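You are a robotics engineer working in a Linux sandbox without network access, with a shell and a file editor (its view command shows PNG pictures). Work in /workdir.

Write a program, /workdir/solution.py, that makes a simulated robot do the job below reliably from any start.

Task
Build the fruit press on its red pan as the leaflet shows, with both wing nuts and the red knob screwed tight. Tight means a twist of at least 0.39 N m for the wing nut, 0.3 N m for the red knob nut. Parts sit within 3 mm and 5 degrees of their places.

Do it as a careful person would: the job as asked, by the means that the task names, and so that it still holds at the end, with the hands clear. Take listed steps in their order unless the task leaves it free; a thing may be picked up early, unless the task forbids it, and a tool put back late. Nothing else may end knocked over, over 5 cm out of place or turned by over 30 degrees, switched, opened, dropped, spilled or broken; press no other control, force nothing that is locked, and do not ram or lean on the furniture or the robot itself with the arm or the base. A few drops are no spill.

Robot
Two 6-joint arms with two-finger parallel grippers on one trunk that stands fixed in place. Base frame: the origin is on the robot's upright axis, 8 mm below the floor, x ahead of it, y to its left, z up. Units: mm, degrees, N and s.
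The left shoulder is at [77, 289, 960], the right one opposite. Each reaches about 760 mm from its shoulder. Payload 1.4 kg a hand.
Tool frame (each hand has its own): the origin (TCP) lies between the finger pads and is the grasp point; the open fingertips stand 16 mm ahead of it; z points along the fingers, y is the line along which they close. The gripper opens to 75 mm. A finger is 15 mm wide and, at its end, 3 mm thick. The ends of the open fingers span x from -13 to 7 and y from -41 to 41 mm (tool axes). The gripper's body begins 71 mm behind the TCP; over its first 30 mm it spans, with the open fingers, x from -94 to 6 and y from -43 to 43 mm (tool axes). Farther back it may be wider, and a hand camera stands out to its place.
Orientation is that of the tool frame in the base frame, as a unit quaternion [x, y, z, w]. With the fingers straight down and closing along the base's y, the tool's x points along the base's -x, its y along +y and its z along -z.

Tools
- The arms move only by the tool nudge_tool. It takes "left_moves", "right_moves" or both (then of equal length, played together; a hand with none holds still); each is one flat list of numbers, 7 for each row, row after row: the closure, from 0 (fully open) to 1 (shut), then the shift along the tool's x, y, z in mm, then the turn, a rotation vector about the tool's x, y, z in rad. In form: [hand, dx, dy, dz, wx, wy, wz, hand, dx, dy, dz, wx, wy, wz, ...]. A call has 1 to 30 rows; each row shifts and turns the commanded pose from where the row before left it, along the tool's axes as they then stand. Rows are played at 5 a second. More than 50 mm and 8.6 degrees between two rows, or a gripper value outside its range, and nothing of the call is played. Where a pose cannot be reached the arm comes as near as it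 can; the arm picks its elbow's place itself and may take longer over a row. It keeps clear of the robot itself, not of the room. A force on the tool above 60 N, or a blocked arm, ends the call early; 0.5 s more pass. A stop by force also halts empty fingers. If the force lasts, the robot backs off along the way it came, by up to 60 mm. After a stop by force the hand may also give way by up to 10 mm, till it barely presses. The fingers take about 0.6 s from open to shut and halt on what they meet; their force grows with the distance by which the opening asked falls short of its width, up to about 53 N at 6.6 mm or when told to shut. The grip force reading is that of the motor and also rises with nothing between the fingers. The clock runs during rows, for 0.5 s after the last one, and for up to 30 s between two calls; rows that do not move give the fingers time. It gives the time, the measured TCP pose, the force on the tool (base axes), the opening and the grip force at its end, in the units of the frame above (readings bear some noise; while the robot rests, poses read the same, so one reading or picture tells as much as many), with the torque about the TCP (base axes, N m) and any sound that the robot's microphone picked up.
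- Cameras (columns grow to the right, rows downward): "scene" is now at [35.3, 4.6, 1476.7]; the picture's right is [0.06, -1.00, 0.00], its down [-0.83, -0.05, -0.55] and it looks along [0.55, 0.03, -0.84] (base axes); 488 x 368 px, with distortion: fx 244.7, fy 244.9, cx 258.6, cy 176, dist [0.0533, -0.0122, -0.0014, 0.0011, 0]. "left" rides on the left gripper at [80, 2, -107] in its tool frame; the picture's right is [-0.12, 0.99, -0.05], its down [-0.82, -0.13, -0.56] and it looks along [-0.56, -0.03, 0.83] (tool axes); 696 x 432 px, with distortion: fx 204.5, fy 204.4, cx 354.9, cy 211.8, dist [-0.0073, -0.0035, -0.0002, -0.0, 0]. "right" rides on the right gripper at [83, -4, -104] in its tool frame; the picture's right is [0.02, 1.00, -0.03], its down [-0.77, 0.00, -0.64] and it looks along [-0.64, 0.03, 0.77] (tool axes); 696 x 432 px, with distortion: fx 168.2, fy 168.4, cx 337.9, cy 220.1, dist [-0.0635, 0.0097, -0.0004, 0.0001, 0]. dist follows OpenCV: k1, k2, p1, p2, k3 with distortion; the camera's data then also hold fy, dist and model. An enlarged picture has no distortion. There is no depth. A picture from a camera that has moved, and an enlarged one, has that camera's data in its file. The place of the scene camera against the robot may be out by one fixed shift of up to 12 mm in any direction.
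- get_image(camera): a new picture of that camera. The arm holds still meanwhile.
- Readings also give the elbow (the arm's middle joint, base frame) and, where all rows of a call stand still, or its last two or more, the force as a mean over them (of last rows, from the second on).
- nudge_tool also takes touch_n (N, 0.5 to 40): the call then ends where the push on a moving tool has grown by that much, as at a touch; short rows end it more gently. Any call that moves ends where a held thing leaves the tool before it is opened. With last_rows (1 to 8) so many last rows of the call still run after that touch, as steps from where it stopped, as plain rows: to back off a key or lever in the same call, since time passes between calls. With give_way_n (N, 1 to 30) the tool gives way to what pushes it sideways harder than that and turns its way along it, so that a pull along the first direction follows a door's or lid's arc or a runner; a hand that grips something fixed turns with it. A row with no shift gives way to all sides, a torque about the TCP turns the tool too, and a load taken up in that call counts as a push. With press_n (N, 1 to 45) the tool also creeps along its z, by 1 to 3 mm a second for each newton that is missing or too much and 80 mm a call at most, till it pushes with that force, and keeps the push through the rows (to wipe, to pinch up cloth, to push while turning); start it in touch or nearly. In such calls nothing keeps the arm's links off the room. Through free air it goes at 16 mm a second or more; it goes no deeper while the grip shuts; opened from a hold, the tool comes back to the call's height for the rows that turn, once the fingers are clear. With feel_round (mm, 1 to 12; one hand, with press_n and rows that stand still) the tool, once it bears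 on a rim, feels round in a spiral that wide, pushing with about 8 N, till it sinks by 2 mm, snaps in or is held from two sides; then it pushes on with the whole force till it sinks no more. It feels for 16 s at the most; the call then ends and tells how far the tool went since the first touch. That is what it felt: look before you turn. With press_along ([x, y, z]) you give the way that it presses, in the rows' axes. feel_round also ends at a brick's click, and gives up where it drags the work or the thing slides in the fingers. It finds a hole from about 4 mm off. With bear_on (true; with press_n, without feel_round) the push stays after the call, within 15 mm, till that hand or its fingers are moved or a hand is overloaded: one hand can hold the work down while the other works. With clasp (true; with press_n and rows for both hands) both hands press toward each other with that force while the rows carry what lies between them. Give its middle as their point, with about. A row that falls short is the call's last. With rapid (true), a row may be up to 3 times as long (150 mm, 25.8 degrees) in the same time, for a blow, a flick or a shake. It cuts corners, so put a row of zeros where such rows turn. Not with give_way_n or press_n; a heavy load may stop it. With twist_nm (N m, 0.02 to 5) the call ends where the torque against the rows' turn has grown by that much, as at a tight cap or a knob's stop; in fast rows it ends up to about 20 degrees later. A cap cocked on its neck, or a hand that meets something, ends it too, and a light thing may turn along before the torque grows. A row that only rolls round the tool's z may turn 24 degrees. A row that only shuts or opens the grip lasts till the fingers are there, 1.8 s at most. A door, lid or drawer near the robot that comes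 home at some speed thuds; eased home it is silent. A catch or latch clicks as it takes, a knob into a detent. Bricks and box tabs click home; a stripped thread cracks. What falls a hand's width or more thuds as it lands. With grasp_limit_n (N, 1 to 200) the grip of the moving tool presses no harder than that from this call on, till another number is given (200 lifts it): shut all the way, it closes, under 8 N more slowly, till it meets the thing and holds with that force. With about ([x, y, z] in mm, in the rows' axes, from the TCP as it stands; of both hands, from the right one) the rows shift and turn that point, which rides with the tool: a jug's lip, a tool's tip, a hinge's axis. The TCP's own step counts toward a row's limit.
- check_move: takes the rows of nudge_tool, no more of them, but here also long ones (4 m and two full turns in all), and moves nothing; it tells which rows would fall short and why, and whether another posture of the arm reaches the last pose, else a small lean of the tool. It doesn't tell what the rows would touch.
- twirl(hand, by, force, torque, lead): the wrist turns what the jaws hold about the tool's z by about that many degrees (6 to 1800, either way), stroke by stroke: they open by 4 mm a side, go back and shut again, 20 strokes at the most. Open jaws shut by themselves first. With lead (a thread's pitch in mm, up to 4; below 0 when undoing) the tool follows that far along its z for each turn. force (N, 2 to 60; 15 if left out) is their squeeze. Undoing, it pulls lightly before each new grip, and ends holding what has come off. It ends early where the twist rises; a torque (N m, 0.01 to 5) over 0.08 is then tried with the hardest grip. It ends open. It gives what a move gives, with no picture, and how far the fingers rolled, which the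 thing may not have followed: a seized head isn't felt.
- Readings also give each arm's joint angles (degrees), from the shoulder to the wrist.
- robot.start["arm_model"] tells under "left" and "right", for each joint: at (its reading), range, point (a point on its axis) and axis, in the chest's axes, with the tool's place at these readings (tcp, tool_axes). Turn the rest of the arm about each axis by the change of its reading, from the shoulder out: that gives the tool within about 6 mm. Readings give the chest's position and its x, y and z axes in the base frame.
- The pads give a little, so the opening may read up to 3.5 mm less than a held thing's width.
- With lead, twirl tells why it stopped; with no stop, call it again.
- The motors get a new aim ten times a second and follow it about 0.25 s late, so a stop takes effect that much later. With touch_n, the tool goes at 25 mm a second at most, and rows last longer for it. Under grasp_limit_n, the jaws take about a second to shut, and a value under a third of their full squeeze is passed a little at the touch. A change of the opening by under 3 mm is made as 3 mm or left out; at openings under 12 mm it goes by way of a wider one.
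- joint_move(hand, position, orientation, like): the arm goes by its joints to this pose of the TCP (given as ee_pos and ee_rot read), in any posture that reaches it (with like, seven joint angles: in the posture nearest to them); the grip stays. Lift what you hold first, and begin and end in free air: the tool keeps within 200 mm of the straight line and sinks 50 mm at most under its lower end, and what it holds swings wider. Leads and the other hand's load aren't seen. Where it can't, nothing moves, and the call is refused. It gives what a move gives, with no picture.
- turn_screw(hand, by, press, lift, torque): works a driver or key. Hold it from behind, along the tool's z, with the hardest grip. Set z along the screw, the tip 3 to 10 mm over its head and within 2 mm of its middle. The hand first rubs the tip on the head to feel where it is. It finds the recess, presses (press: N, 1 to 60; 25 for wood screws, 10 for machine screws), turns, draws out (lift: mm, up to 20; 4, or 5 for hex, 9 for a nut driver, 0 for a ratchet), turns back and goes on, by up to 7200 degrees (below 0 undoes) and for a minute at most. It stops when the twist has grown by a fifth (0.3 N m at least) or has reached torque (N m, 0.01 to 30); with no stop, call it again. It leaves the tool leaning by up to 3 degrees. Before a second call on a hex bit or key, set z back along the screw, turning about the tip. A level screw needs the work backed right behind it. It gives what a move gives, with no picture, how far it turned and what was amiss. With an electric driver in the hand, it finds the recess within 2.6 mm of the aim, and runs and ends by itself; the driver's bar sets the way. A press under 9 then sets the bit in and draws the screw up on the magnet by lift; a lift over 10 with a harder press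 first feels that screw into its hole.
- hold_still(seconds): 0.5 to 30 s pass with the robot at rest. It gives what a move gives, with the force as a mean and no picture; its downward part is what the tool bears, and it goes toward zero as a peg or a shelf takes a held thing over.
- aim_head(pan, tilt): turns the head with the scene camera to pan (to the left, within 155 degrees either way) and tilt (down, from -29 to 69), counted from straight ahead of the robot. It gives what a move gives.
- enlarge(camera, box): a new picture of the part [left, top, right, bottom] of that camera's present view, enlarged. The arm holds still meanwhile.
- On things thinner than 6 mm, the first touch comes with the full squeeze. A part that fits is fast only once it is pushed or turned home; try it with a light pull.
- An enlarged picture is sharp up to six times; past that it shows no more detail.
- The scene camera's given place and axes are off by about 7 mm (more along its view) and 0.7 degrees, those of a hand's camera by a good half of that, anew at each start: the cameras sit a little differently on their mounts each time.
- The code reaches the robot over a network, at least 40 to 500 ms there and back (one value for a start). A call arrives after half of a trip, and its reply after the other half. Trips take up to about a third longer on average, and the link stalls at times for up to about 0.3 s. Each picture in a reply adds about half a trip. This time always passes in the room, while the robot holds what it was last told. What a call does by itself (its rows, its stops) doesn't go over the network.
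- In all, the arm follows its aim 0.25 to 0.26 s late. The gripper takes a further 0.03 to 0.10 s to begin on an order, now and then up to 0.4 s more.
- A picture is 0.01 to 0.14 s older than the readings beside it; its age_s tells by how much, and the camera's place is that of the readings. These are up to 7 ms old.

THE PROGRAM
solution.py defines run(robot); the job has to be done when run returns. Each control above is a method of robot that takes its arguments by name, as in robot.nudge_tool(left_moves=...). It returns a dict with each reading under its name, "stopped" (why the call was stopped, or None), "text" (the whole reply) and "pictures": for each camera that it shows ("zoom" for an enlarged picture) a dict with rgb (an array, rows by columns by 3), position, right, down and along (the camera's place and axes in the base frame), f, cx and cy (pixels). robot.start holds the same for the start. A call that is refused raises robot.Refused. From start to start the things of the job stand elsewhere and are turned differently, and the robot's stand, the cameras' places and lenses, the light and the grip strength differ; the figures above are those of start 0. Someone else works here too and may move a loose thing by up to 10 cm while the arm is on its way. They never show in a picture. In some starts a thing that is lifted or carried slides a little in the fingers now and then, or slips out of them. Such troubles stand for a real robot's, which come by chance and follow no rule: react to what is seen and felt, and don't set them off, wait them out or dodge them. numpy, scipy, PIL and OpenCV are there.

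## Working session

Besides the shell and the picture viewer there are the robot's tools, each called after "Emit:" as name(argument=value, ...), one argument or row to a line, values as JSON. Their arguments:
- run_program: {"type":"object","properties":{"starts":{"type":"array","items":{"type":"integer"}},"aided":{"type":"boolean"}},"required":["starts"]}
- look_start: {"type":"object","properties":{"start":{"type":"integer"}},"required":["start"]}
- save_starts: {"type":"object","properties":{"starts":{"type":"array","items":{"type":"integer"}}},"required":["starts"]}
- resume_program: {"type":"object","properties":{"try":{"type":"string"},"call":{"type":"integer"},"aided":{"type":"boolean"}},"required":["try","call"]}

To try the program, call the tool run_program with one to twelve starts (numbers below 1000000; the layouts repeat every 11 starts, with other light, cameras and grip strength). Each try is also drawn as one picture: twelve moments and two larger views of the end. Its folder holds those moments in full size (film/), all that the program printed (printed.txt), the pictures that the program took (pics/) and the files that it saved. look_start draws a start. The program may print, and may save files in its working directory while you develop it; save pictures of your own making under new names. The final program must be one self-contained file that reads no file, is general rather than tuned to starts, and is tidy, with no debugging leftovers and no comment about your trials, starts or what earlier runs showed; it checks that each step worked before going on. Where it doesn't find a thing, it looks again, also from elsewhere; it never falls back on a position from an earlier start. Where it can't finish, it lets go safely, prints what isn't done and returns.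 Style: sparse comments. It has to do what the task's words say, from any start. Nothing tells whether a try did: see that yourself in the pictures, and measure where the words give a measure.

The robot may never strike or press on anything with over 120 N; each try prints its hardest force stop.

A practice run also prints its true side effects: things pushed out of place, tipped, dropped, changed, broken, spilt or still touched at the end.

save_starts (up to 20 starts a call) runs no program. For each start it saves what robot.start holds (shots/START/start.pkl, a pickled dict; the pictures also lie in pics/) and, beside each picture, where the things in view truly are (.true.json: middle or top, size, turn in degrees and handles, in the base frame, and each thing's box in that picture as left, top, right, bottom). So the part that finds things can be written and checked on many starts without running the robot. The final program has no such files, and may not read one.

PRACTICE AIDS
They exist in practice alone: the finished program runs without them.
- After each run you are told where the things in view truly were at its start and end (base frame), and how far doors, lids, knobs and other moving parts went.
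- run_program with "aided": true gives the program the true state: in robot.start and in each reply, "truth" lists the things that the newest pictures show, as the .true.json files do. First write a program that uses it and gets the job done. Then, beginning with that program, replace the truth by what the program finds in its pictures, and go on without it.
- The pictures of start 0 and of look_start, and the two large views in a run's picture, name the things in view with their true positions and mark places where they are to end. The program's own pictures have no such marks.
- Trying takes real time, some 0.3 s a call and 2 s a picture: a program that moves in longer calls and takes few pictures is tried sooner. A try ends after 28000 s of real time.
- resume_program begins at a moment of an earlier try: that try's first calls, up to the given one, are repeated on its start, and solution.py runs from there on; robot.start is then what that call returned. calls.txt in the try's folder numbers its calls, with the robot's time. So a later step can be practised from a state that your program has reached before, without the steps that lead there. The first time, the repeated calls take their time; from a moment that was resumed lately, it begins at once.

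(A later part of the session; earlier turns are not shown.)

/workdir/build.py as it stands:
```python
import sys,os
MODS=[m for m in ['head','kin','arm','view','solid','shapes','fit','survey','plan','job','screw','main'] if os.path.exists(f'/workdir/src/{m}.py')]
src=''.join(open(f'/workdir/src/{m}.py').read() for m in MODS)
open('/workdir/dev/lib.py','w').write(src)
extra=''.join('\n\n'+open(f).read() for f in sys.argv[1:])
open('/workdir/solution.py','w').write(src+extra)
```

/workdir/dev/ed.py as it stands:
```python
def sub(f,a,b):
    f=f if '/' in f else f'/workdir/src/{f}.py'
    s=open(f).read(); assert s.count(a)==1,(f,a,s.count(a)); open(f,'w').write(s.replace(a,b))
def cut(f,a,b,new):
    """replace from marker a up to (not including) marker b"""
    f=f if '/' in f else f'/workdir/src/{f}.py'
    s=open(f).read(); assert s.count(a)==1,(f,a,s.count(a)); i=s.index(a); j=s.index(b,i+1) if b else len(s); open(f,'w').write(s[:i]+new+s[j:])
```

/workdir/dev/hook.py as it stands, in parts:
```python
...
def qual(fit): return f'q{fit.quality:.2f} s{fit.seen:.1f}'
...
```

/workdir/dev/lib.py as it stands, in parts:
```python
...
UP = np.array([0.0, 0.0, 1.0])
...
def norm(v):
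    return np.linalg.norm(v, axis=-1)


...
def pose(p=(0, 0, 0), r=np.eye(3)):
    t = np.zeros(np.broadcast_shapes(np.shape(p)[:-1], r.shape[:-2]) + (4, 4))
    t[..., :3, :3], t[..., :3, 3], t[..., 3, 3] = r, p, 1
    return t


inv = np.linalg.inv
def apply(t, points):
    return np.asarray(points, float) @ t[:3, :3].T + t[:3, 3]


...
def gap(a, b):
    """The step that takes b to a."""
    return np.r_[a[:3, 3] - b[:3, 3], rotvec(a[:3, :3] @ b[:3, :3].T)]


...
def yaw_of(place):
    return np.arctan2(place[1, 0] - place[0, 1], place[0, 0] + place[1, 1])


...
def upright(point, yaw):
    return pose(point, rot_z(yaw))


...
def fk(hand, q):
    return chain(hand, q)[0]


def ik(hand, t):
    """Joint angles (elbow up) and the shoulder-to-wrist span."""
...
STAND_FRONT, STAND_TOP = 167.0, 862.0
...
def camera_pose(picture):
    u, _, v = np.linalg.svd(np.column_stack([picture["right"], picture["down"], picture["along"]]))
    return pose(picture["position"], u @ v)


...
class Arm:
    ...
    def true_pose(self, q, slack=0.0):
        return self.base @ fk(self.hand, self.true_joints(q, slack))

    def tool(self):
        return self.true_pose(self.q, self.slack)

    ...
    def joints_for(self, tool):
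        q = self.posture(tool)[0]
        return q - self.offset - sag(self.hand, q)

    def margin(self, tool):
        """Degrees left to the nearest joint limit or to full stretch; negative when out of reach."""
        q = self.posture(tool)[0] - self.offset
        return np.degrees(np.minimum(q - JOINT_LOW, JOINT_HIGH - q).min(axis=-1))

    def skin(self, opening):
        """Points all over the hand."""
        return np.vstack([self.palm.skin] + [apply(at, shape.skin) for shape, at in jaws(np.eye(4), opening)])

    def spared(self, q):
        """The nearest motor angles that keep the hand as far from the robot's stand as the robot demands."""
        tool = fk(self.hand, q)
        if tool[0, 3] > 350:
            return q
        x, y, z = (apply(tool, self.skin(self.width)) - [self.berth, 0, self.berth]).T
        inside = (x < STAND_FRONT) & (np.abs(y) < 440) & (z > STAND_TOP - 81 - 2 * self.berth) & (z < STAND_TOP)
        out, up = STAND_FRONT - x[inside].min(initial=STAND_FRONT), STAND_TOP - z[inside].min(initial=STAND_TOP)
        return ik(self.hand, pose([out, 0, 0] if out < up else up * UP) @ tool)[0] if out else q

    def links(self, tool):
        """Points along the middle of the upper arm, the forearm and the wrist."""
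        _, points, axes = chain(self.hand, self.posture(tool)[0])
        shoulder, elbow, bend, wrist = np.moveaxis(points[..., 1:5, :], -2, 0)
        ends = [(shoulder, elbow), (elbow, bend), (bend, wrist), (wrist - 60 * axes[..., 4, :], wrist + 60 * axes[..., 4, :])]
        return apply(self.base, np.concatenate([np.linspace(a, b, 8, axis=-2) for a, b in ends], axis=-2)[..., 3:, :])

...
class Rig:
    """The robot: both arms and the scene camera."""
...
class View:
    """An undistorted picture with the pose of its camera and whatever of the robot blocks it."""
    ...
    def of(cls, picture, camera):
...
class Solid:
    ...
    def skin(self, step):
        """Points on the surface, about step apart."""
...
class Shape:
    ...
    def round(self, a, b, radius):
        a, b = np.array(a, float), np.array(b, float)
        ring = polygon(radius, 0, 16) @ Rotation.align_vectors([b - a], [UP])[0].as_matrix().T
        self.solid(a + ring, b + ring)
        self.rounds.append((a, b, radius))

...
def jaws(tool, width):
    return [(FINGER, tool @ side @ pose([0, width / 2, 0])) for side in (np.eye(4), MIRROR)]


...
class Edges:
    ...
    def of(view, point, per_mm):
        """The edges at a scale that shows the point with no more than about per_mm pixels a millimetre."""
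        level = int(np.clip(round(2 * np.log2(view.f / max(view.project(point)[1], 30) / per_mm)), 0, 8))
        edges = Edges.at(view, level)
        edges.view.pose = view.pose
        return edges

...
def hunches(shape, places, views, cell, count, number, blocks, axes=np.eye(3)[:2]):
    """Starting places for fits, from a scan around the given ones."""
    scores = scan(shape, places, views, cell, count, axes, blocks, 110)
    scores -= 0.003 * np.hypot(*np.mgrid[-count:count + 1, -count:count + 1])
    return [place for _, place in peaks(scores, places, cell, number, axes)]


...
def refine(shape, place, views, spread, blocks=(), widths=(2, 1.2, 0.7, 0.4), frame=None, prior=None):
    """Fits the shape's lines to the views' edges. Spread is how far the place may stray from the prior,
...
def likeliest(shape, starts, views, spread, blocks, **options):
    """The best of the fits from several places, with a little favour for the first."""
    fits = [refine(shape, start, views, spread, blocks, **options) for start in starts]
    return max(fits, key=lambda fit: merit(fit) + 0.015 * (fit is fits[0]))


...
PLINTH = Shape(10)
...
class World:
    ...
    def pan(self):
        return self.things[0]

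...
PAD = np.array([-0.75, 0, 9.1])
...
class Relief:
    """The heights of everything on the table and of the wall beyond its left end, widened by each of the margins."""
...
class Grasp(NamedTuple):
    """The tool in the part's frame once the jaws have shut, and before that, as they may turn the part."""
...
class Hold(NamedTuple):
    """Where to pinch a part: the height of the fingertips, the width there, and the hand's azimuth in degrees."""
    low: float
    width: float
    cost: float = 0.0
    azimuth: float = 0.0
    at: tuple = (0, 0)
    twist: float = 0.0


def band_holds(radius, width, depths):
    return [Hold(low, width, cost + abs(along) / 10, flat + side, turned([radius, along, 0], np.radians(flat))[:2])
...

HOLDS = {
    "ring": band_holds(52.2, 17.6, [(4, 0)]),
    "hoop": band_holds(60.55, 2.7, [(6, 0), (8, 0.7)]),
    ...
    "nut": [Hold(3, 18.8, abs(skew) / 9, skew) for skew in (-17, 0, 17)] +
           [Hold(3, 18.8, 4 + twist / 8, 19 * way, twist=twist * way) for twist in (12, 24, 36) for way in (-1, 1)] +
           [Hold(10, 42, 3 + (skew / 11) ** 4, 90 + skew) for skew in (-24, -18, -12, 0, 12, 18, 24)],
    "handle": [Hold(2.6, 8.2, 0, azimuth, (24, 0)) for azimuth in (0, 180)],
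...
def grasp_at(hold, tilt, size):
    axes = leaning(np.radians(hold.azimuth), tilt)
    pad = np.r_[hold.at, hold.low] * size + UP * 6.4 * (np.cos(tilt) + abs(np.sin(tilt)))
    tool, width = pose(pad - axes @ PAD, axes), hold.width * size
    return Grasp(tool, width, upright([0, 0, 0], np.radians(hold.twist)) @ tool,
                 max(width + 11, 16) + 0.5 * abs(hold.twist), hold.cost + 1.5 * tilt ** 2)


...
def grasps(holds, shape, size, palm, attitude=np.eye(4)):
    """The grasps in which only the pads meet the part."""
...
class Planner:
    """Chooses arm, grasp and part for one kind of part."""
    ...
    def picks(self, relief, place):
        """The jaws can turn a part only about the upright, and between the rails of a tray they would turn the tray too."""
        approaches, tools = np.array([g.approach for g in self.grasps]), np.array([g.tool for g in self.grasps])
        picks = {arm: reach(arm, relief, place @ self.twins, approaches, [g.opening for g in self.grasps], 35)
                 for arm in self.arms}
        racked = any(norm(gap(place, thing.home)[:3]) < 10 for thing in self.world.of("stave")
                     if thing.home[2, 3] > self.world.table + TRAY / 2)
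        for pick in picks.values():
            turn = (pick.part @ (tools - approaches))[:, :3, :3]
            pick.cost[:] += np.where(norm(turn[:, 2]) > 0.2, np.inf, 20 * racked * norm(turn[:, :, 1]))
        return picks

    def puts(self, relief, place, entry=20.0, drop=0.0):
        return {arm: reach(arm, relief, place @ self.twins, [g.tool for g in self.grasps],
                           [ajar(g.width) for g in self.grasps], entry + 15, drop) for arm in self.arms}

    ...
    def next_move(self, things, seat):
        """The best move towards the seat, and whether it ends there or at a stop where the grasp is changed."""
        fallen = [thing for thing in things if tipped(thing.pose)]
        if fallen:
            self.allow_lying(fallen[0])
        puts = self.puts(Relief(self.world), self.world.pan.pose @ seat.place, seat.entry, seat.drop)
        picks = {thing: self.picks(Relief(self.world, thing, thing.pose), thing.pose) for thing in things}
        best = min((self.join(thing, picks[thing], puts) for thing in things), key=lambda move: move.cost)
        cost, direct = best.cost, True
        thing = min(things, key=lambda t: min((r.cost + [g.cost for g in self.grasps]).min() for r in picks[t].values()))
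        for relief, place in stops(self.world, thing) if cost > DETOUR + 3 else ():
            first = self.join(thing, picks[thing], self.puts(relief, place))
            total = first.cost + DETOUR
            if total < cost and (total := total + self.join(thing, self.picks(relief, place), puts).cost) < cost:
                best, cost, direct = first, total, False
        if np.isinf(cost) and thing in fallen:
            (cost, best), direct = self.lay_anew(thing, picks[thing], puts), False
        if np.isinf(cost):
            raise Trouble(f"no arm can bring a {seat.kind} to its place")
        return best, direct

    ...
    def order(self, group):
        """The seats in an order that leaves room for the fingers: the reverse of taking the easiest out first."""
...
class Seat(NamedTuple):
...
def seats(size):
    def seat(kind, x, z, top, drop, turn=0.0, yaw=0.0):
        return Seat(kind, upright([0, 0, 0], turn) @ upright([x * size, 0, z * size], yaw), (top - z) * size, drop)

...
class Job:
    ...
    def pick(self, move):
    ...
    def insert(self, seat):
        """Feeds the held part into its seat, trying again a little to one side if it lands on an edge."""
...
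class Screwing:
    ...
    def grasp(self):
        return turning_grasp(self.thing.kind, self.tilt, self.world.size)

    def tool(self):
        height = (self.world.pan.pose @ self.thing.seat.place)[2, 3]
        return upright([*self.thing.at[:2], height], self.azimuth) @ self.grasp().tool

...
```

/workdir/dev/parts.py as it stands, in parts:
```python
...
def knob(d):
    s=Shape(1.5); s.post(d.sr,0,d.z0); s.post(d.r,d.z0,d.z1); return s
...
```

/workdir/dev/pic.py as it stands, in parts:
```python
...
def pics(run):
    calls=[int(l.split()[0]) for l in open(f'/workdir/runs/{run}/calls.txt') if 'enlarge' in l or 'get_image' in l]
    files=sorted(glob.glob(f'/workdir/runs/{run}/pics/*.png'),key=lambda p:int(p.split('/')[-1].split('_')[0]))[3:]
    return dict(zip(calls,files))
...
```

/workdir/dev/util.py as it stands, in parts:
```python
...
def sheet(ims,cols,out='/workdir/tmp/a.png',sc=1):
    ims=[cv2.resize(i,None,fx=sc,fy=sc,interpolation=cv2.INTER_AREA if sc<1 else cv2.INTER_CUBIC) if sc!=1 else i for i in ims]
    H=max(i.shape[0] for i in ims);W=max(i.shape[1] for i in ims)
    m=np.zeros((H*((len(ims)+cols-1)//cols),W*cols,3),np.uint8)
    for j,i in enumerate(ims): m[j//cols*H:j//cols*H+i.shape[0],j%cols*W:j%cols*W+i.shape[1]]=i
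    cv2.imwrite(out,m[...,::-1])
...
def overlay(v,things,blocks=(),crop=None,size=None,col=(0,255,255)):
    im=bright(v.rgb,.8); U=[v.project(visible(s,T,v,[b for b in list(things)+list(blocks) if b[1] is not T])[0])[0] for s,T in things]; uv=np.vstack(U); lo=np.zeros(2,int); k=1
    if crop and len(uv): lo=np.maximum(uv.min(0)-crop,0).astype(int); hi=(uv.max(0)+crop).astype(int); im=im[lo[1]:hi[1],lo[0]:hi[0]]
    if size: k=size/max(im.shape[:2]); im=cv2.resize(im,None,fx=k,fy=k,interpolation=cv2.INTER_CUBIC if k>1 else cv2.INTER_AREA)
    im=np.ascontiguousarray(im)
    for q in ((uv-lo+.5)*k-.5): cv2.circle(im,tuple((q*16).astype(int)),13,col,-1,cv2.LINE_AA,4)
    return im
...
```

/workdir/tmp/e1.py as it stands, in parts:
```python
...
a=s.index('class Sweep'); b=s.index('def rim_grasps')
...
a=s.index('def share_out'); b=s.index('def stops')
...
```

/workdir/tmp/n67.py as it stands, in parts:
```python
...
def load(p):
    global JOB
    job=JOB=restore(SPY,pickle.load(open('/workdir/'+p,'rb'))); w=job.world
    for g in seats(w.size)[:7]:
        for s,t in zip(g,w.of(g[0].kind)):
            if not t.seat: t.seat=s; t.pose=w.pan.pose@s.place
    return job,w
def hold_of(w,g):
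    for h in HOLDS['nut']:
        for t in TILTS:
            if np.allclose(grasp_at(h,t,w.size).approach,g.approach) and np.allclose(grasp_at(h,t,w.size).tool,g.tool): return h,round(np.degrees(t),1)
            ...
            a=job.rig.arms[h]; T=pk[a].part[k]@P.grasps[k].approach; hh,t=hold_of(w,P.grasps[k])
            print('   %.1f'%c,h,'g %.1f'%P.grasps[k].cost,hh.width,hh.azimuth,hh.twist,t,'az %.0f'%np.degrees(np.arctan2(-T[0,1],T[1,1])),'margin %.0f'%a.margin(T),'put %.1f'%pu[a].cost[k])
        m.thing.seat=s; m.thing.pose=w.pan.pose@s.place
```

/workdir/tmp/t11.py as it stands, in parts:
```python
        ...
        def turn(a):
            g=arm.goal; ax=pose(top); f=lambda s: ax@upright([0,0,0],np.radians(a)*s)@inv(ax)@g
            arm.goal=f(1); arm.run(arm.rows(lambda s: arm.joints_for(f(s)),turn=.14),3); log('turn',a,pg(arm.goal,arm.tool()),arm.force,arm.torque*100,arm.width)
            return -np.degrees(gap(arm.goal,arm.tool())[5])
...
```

```bash
cd /workdir && cat > tmp/n67b.py <<'E'
exec(open('/workdir/tmp/n67.py').read().split("if __name__")[0])
import json, pic as PIC
from util import overlay, sheet
def pic(p): return json.load(open(p[:-4]+'.json'))|dict(rgb=cv2.imread(p)[...,::-1].copy())
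P=PIC.pics('052_start67'); job,w=load('tmp/S67.pkl')
class R0: start=pickle.load(open('/workdir/shots/67/start.pkl','rb'))
r0=Rig(R0)
def view(n,h):
    p=pic(P[n]); a=job.rig.arms[h]; q=ik(h,camera_pose(p)@inv(r0.arms[h].mount))[0]; a.q=q
    v=View.of(p,a.true_pose(q)@a.mount); v.blocks=[(PLINTH,w.plinth)]; return v
view(740,'right'); a=job.rig.arms['right']; T=a.tool(); print('true tool',T[:3,3],'pad',apply(T,PAD),'nominal',fk('right',a.q)[:3,3],T[:3,:3].round(2).tolist())
nut=w.of('nut')[1]; knob=w.of('knob')[0]; ims=[]
for n in 744,770,771:
    v=view(n,'left'); k=refine(knob.shape,knob.pose,[v],[3,3,0.3,.001,.001,.001],[],(4,3,2,1))
    places=upright(nut.at,np.radians(np.arange(0,180,6)))
    f=likeliest(nut.shape,hunches(nut.shape,places,[v],1.2,20,8,[]),[v],[2,2,.3,.004,.004,.1],[])
    print(n,'knob',k.pose[:3,3]-knob.at,'nut',f.pose[:3,3],np.degrees(yaw_of(f.pose)),qual(f))
    ims.append(overlay(v,[(nut.shape,f.pose),(knob.shape,k.pose)]+(jaws(T,48.5) if n==744 else []),crop=120,size=750))
sheet(ims,2)
E
python3 tmp/n67b.py
```

```text
true tool [ 168.7 -235.   800.7] pad [ 167.1 -235.1  791.7] nominal [ 181.2 -228.2  802.1] [[-0.97, -0.02, -0.26], [-0.01, 1.0, -0.01], [0.26, -0.01, -0.97]]
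744 knob [0.5 1.6 0.1] nut [ 167.3 -233.6  750.4] 56.4024196254553 q0.54 s1.0
770 knob [-0.2 -2.   0. ] nut [ 145.3 -232.9  750.5] 1.2262080998163896 q0.55 s0.8
771 knob [-1.2 -2.1  0. ] nut [ 145.3 -233.4  750.4] 0.7074829994230556 q0.66 s0.8
```

View /workdir/tmp/a.png

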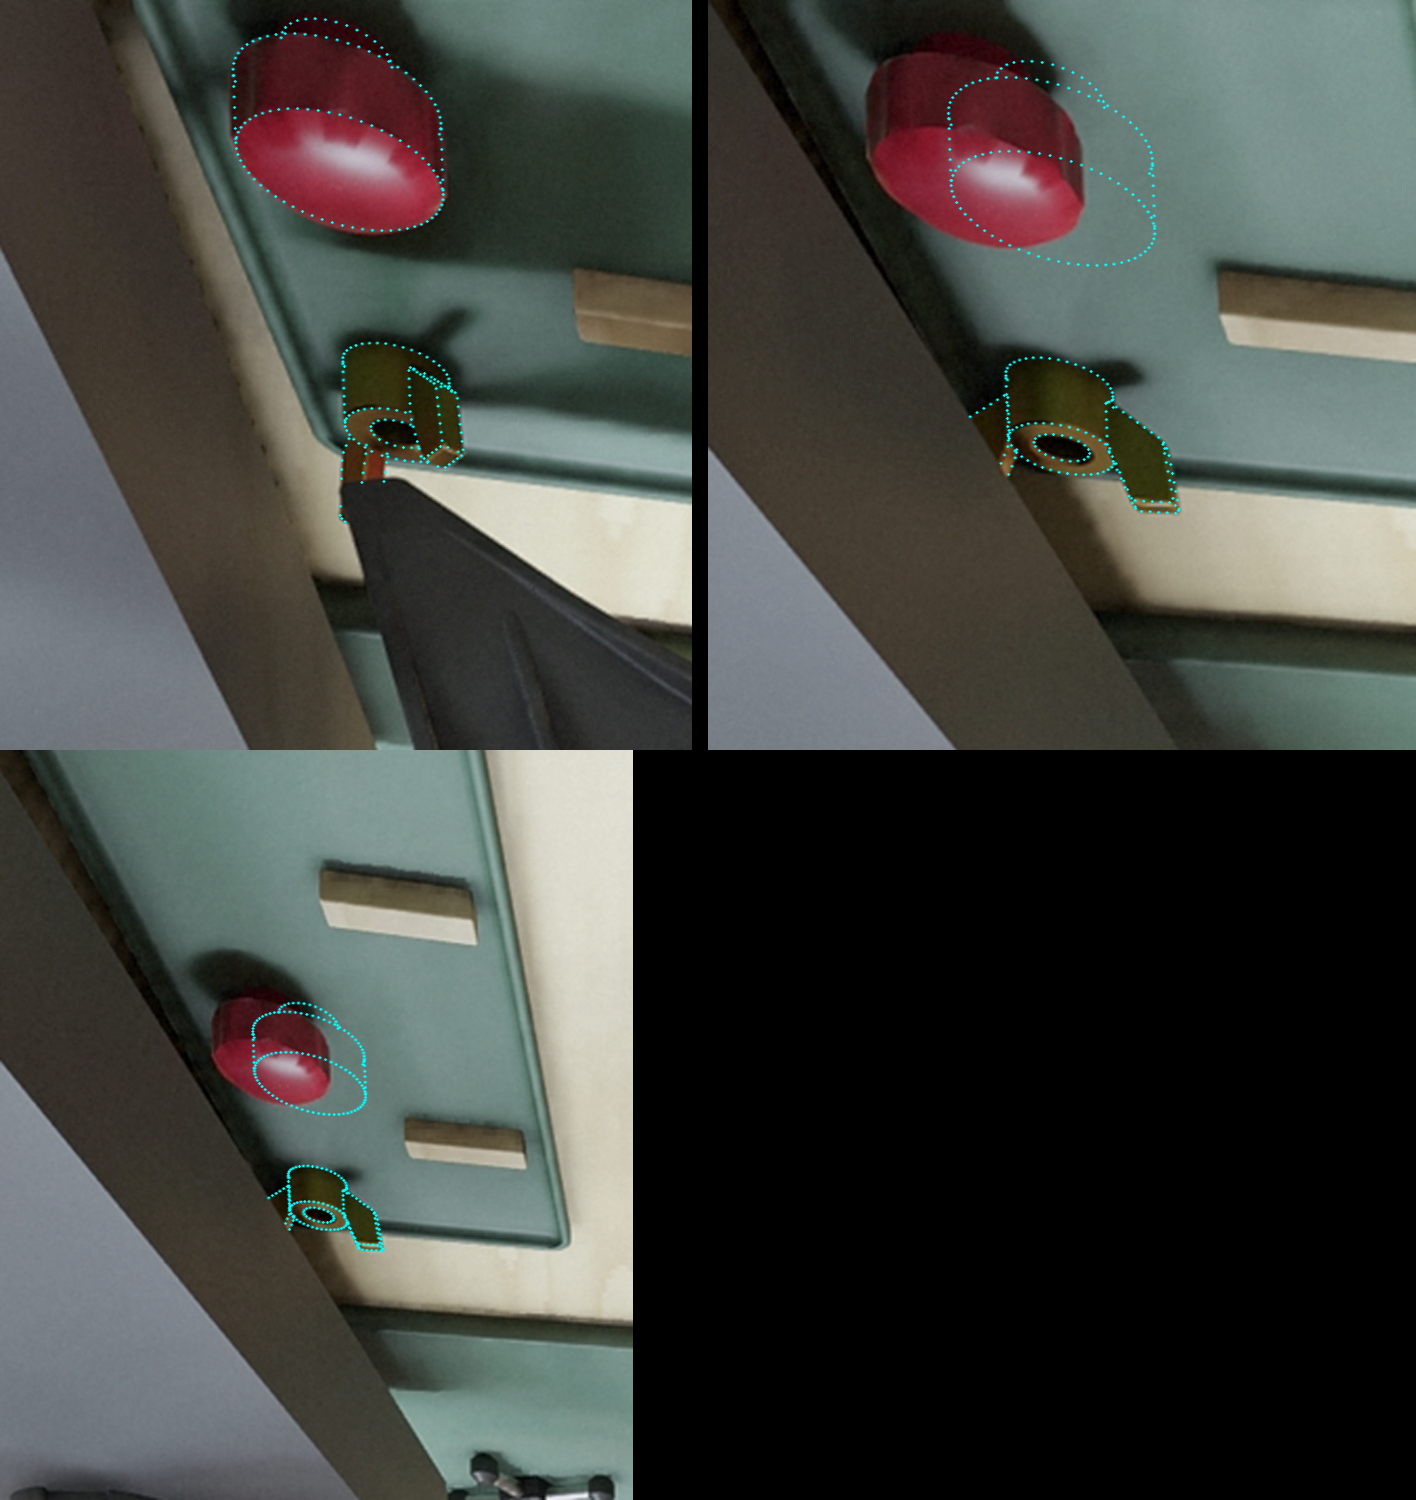

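```bash
cd /workdir; grep "MOVE nut" runs/0[3-4]*/log.txt | awk '{for(i=1;i<=NF;i++){if($i=="w")w=$(i+1); if($i=="cost")c=$(i+1)}; split($1,a,"start"); if(w>30||c>4.5||$0~/STAGE/) print (a[2]+0)%11, $0}' | grep -v "^1 " | cut -c1-150 | sed 's/runs.//; s/.log.txt.*MOVE//' | sort -n | head -30
python3 - <<'E'
import sys; sys.path.insert(0,'dev')
from ed import *
sub('plan','''    twist: float = 0.0

''','''    twist: float = 0.0
    pivot: tuple = (0, 0)

''')
sub('plan','''           [Hold(3, 18.8, 4 + twist / 8, 19 * way, twist=twist * way) for twist in (12, 24, 36) for way in (-1, 1)] +
''','''           [Hold(13.5, 4.1, 2.5 + abs(twist) / 16, 0, WING, twist, WING) for twist in range(-48, 49, 12)] +
''')
sub('plan','''HOLDS = {
''','''WING = (16, 0)
HOLDS = {
''')
sub('plan','''    tool, width = pose(pad - axes @ PAD, axes), hold.width * size
    return Grasp(tool, width, upright([0, 0, 0], np.radians(hold.twist)) @ tool,
''','''    tool, width, pivot = pose(pad - axes @ PAD, axes), hold.width * size, np.r_[hold.pivot, 0] * size
    return Grasp(tool, width, upright(pivot, np.radians(hold.twist)) @ pose(-pivot) @ tool,
''')
E
python3 build.py; cat > tmp/n67c.py <<'E'
exec(open('/workdir/tmp/n67.py').read().split("if __name__")[0])
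def shift(a,T,op):
    a.width=op; q=a.joints_for(T); return gap(fk(a.hand,a.spared(q)),fk(a.hand,q))[:3]
for p in ['tmp/S67.pkl']+sorted(__import__('glob').glob('/workdir/runs/04[356]_start[345][456]/state60.pkl')):
    if 'runs' in p and int(p.split('start')[1][:2])%11!=1: continue
    job,w=load(p.replace('/workdir/','')); P=Planner(job.rig,w,'nut'); G=P.order(seats(w.size)[7]); print(p,w.plinth[:3,3])
    for s in G:
        m,d=P.next_move([t for t in w.of('nut') if not t.seat],s); T=m.source@m.grasp.approach; hh,t=hold_of(w,m.grasp)
        print('  ',m.thing.at,m.arm.hand,d,round(m.cost,1),'g %.1f'%m.grasp.cost,hh.width,hh.azimuth,hh.twist,t,'az %.0f'%np.degrees(np.arctan2(-T[0,1],T[1,1])),shift(m.arm,T,m.grasp.opening))
        pk=P.picks(Relief(w,m.thing,m.thing.pose),m.thing.pose)
        for c,h,k in sorted((r.cost[k]+g.cost,a.hand,k) for a,r in pk.items() for k,g in enumerate(P.grasps) if g.width<5)[:3]:
            a=job.rig.arms[h]; T=pk[a].part[k]@P.grasps[k].approach; hh,t=hold_of(w,P.grasps[k])
            print('        %.1f'%c,h,'g %.1f'%P.grasps[k].cost,hh.twist,t,'az %.0f'%np.degrees(np.arctan2(-T[0,1],T[1,1])),'margin %.0f'%a.margin(T),shift(a,T,P.grasps[k].opening))
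        m.thing.seat=s; m.thing.pose=w.pan.pose@s.place
E
python3 tmp/n67c.py
```

```text
0 031_start11 nut [297.5 134.5 753.1] right direct cost 3.9 tilt 45 w 41.9 short 0.0
0 036_start22 nut [300.1 132.3 750. ] left direct cost 3.9 tilt 45 w 42.0 short 0.0
0 036_start22 nut [311.1  -9.9 749.8] left STAGE cost 0.0 tilt 0 w 18.8 short 0.0
0 036_start22 nut [432.   12.  746.3] left direct cost 3.4 tilt 30 w 42.0 short 0.0
0 040_start33 nut [303.9 135.9 750.7] left direct cost 3.9 tilt 45 w 41.9 short 0.0
0 040_start33 nut [315.6  -6.  750.2] left STAGE cost 0.0 tilt 0 w 18.7 short 0.0
0 040_start33 nut [432.   18.  747.1] left direct cost 3.4 tilt 30 w 41.9 short 0.0
0 041_start33 nut [303.9 135.9 750.7] left direct cost 3.9 tilt 45 w 41.9 short 0.0
0 041_start33 nut [315.6  -6.  750.2] left STAGE cost 0.0 tilt 0 w 18.7 short 0.0
0 041_start33 nut [432.   18.  747.1] left direct cost 3.4 tilt 30 w 41.9 short 0.0
0 045_start44 nut [298.7 134.6 748.7] left direct cost 3.9 tilt 45 w 41.9 short 0.0
0 045_start44 nut [309.8  -7.6 748.5] left STAGE cost 0.0 tilt 0 w 18.8 short 0.0
0 045_start44 nut [426.   18.  745.2] left direct cost 3.4 tilt 30 w 41.9 short 0.0
2 034_start13 nut [272.6 -75.  735.8] right direct cost 4.9 tilt 45 w 19.0 short 0.0
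2 045_start46 nut [ 296.6 -192.4  738.9] right direct cost 3.9 tilt 23 w 42.5 short 0.0
3 040_start36 nut [367.9  85.6 736.6] left direct cost 5.4 tilt 45 w 45.0 short 0.0
6 037_start28 nut [201.9 -24.8 755. ] left direct cost 5.2 tilt 45 w 19.9 short 0.0
6 037_start28 nut [202.2 -24.9 754.9] right direct cost 3.8 tilt 7 w 44.5 short 0.0
6 038_start28 nut [202.5 -24.3 755. ] left direct cost 4.8 tilt 30 w 19.9 short 0.0
6 046_start50 nut [204.6 -18.8 755.3] right direct cost 3.9 tilt 7 w 44.6 short 0.0
7 037_start29 nut [309.4  35.7 749.9] right direct cost 4.4 tilt 45 w 42.5 short 0.0
7 043_start40 nut [312.8  35.8 744.1] right direct cost 4.1 tilt 45 w 42.6 short 0.0
7 046_start51 nut [312.3  32.2 743.2] right direct cost 4.4 tilt 45 w 42.6 short 0.0
8 037_start30 nut [301.1 193.7 751. ] left STAGE cost 0.0 tilt 0 w 19.7 short 0.0
8 037_start30 nut [308.   12.9 750.7] left direct cost 5.0 tilt 45 w 19.7 short 0.0
8 037_start30 nut [450.   24.  746.6] left direct cost 6.1 tilt 45 w 43.9 short 0.0
8 045_start41 nut [300.6 197.4 751. ] left STAGE cost 0.0 tilt 0 w 19.7 short 0.0
8 045_start41 nut [307.9  16.8 750.5] left direct cost 4.9 tilt 30 w 43.9 short 0.0
8 045_start41 nut [450.   24.  746.7] left direct cost 6.1 tilt 45 w 43.9 short 0.0
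8 046_start52 nut [301.6 194.7 747.7] left STAGE cost 0.0 tilt 0 w 19.7 short 0.0
tmp/S67.pkl [149.4   0.3 854.6]
   [178.5 -57.  751.2] left True 9.1 g 3.9 42 90 0.0 45.0 az -155 [ 1.7  0.  -0. ]
        3.5 right g 3.5 12 -22.5 az -53 margin 26 [0. 0. 0.]
        4.1 right g 4.1 24 -15.0 az -41 margin 32 [0. 0. 0.]
        4.2 right g 4.2 24 -22.5 az -41 margin 33 [0. 0. 0.]
   [ 167.4 -233.8  750.4] right True 5.8 g 2.9 4.1 0 0 -30.0 az 56 [ 4.8 -0.  -0. ]
        4.8 right g 4.1 -24 -15.0 az 32 margin 29 [0. 0. 0.]
        4.9 right g 4.9 -36 -15.0 az 20 margin 28 [0. 0. 0.]
        5.1 left g 4.2 -24 -22.5 az 32 margin 16 [0. 0. 0.]
```

```bash
cd /workdir && python3 - <<'E'
import sys; sys.path.insert(0,'dev')
from ed import *
cut('arm','''    def spared(self''','''    def links(self''','''    def way_out(self, q, opening, berth):
        """The least shift that takes the hand as far from the robot's stand as the robot demands, and berth more."""
        tool = fk(self.hand, q)
        if tool[0, 3] > 350:
            return np.zeros(3)
        x, y, z = (apply(tool, self.skin(opening)) - [berth, 0, berth]).T
        inside = (x < STAND_FRONT) & (np.abs(y) < 440) & (z > STAND_TOP - 81 - 2 * berth) & (z < STAND_TOP)
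        out, up = STAND_FRONT - x[inside].min(initial=STAND_FRONT), STAND_TOP - z[inside].min(initial=STAND_TOP)
        return np.array([out, 0, 0]) if out < up else up * UP

    def spared(self, q):
        """The nearest motor angles that keep the hand off the robot's stand."""
        shift = self.way_out(q, self.width, self.berth)
        return ik(self.hand, pose(shift) @ fk(self.hand, q))[0] if shift.any() else q

''')
sub('plan','''        for pick in picks.values():
''','''        for arm, pick in picks.items():
''')
sub('plan','''20 * racked * norm(turn[:, :, 1]))
''','''20 * racked * norm(turn[:, :, 1]))
            for k in np.flatnonzero(np.isfinite(pick.cost) & (place[0, 3] < STAND_FRONT + 60)):
                q = arm.joints_for(pick.part[k] @ approaches[k])
                pick.cost[k] += 0.7 * norm(arm.way_out(q, self.grasps[k].opening, arm.berth + 4))
''')
sub('plan','''seat.entry, seat.drop)
        picks = {thing''','''seat.entry, seat.drop)
        for put in puts.values():
            put.cost[[seat.kind == "nut" and g.width < 10 for g in self.grasps]] = np.inf
        picks = {thing''')
sub('plan','''        """The best move towards the seat, and whether it ends there or at a stop where the grasp is changed."""''','''        """The best move towards the seat, and whether it ends there or at a stop for a new grasp, as a nut's wing calls for."""''')
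sub('/workdir/tmp/n67c.py',"sorted(__import__('glob').glob('/workdir/runs/04[356]_start[345][456]/state60.pkl'))","[min(__import__('glob').glob(f'/workdir/runs/{r}/state*.pkl'),key=lambda p:int(p.split('state')[1][:-4])) for r in ('043_start34','045_start45','046_start56','036_start23')]")
E
python3 build.py; python3 tmp/n67c.py
```

```text
tmp/S67.pkl [149.4   0.3 854.6]
   [178.5 -57.  751.2] right False 4.1 g 4.1 4.1 0 24 -15.0 az -41 [0. 0. 0.]
        4.1 right g 4.1 24 -15.0 az -41 margin 32 [0. 0. 0.]
        4.2 right g 4.2 24 -22.5 az -41 margin 33 [0. 0. 0.]
        4.6 right g 3.5 12 -22.5 az -53 margin 26 [0. 0. 0.]
   [ 167.4 -233.8  750.4] right False 4.9 g 4.9 4.1 0 -36 -15.0 az 20 [0. 0. 0.]
        4.9 right g 4.9 -36 -15.0 az 20 margin 28 [0. 0. 0.]
        5.0 right g 4.1 -24 -15.0 az 32 margin 29 [0. 0. 0.]
        5.1 left g 4.2 -24 -22.5 az 32 margin 16 [0. 0. 0.]
/workdir/runs/043_start34/state64.pkl [153.2  -0.1 860.4]
   [182.6 -55.  757.9] right True 8.8 g 4.4 42 78 0.0 -7.5 az 13 [0. 0. 0.]
        4.1 right g 4.1 24 -15.0 az -41 margin 32 [0. 0. 0.]
        4.2 right g 4.2 24 -22.5 az -41 margin 33 [0. 0. 0.]
        4.9 right g 4.9 36 -15.0 az -29 margin 37 [0. 0. 0.]
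   [ 171.6 -231.7  756.7] right False 4.9 g 4.9 4.1 0 -36 -15.0 az 20 [0. 0. 0.]
        4.9 right g 4.9 -36 -15.0 az 20 margin 28 [0. 0. 0.]
        5.2 left g 4.2 -24 -22.5 az 32 margin 15 [0. 0. 0.]
        5.4 left g 4.1 -24 -15.0 az 32 margin 13 [0. 0. 0.]
/workdir/runs/045_start45/state64.pkl [152.2   0.1 855.6]
   [181.9 -54.9 753.1] left False 3.9 g 3.2 42 90 0.0 -22.5 az 25 [0. 0. 0.]
        4.1 right g 4.1 24 -15.0 az -41 margin 31 [0. 0. 0.]
        4.2 right g 4.2 24 -22.5 az -41 margin 32 [0. 0. 0.]
        4.9 right g 4.9 36 -15.0 az -29 margin 37 [0. 0. 0.]
   [ 171.2 -231.5  751.9] right False 4.9 g 4.9 4.1 0 -36 -15.0 az 20 [0. 0. 0.]
        4.9 right g 4.9 -36 -15.0 az 20 margin 28 [0. 0. 0.]
        5.1 left g 4.2 -24 -22.5 az 32 margin 15 [0. 0. 0.]
        5.3 left g 4.1 -24 -15.0 az 32 margin 13 [0. 0. 0.]
/workdir/runs/046_start56/state64.pkl [156.   -0.6 856.1]
   [185.3 -60.8 752.8] left False 3.9 g 3.2 42 90 0.0 -22.5 az 25 [0. 0. 0.]
        4.1 right g 4.1 24 -15.0 az -41 margin 32 [0. 0. 0.]
        4.2 right g 4.2 24 -22.5 az -41 margin 33 [0. 0. 0.]
        4.9 right g 4.9 36 -15.0 az -29 margin 37 [0. 0. 0.]
   [ 174.  -237.6  752.7] left False 5.3 g 4.2 4.1 0 -24 -22.5 az 33 [0. 0. 0.]
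        5.3 left g 4.2 -24 -22.5 az 33 margin 14 [0. 0. 0.]
        5.6 right g 4.9 -36 -15.0 az 21 margin 28 [0. 0. 0.]
        5.6 right g 5.6 -48 -15.0 az 9 margin 27 [0. 0. 0.]
/workdir/runs/036_start23/state64.pkl [151.9  -0.1 851.1]
   [181.3 -53.9 747.2] right True 9.5 g 4.4 42 78 0.0 -7.5 az 13 [0. 0. 0.]
        4.1 right g 4.1 24 -15.0 az -41 margin 31 [0. 0. 0.]
        4.2 right g 4.2 24 -22.5 az -41 margin 32 [0. 0. 0.]
        4.9 right g 4.9 36 -15.0 az -29 margin 37 [0. 0. 0.]
   [ 170.1 -231.   746.7] right False 4.9 g 4.9 4.1 0 -36 -15.0 az 19 [0. 0. 0.]
        4.9 right g 4.9 -36 -15.0 az 19 margin 28 [0. 0. 0.]
        5.0 left g 4.2 -24 -22.5 az 31 margin 16 [0. 0. 0.]
        5.1 left g 4.1 -24 -15.0 az 31 margin 14 [0. 0. 0.]
```

```bash
cd /workdir && wc -l src/*.py && cat build.py
```

```text
   292 src/arm.py
   193 src/fit.py
    13 src/head.py
   486 src/job.py
   133 src/kin.py
    25 src/main.py
   509 src/plan.py
   156 src/screw.py
   144 src/shapes.py
   157 src/solid.py
   300 src/survey.py
   265 src/view.py
  2673 total
import sys,os
MODS=[m for m in ['head','kin','arm','view','solid','shapes','fit','survey','plan','job','screw','main'] if os.path.exists(f'/workdir/src/{m}.py')]
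src=''.join(open(f'/workdir/src/{m}.py').read() for m in MODS)
open('/workdir/dev/lib.py','w').write(src)
extra=''.join('\n\n'+open(f).read() for f in sys.argv[1:])
open('/workdir/solution.py','w').write(src+extra)
```

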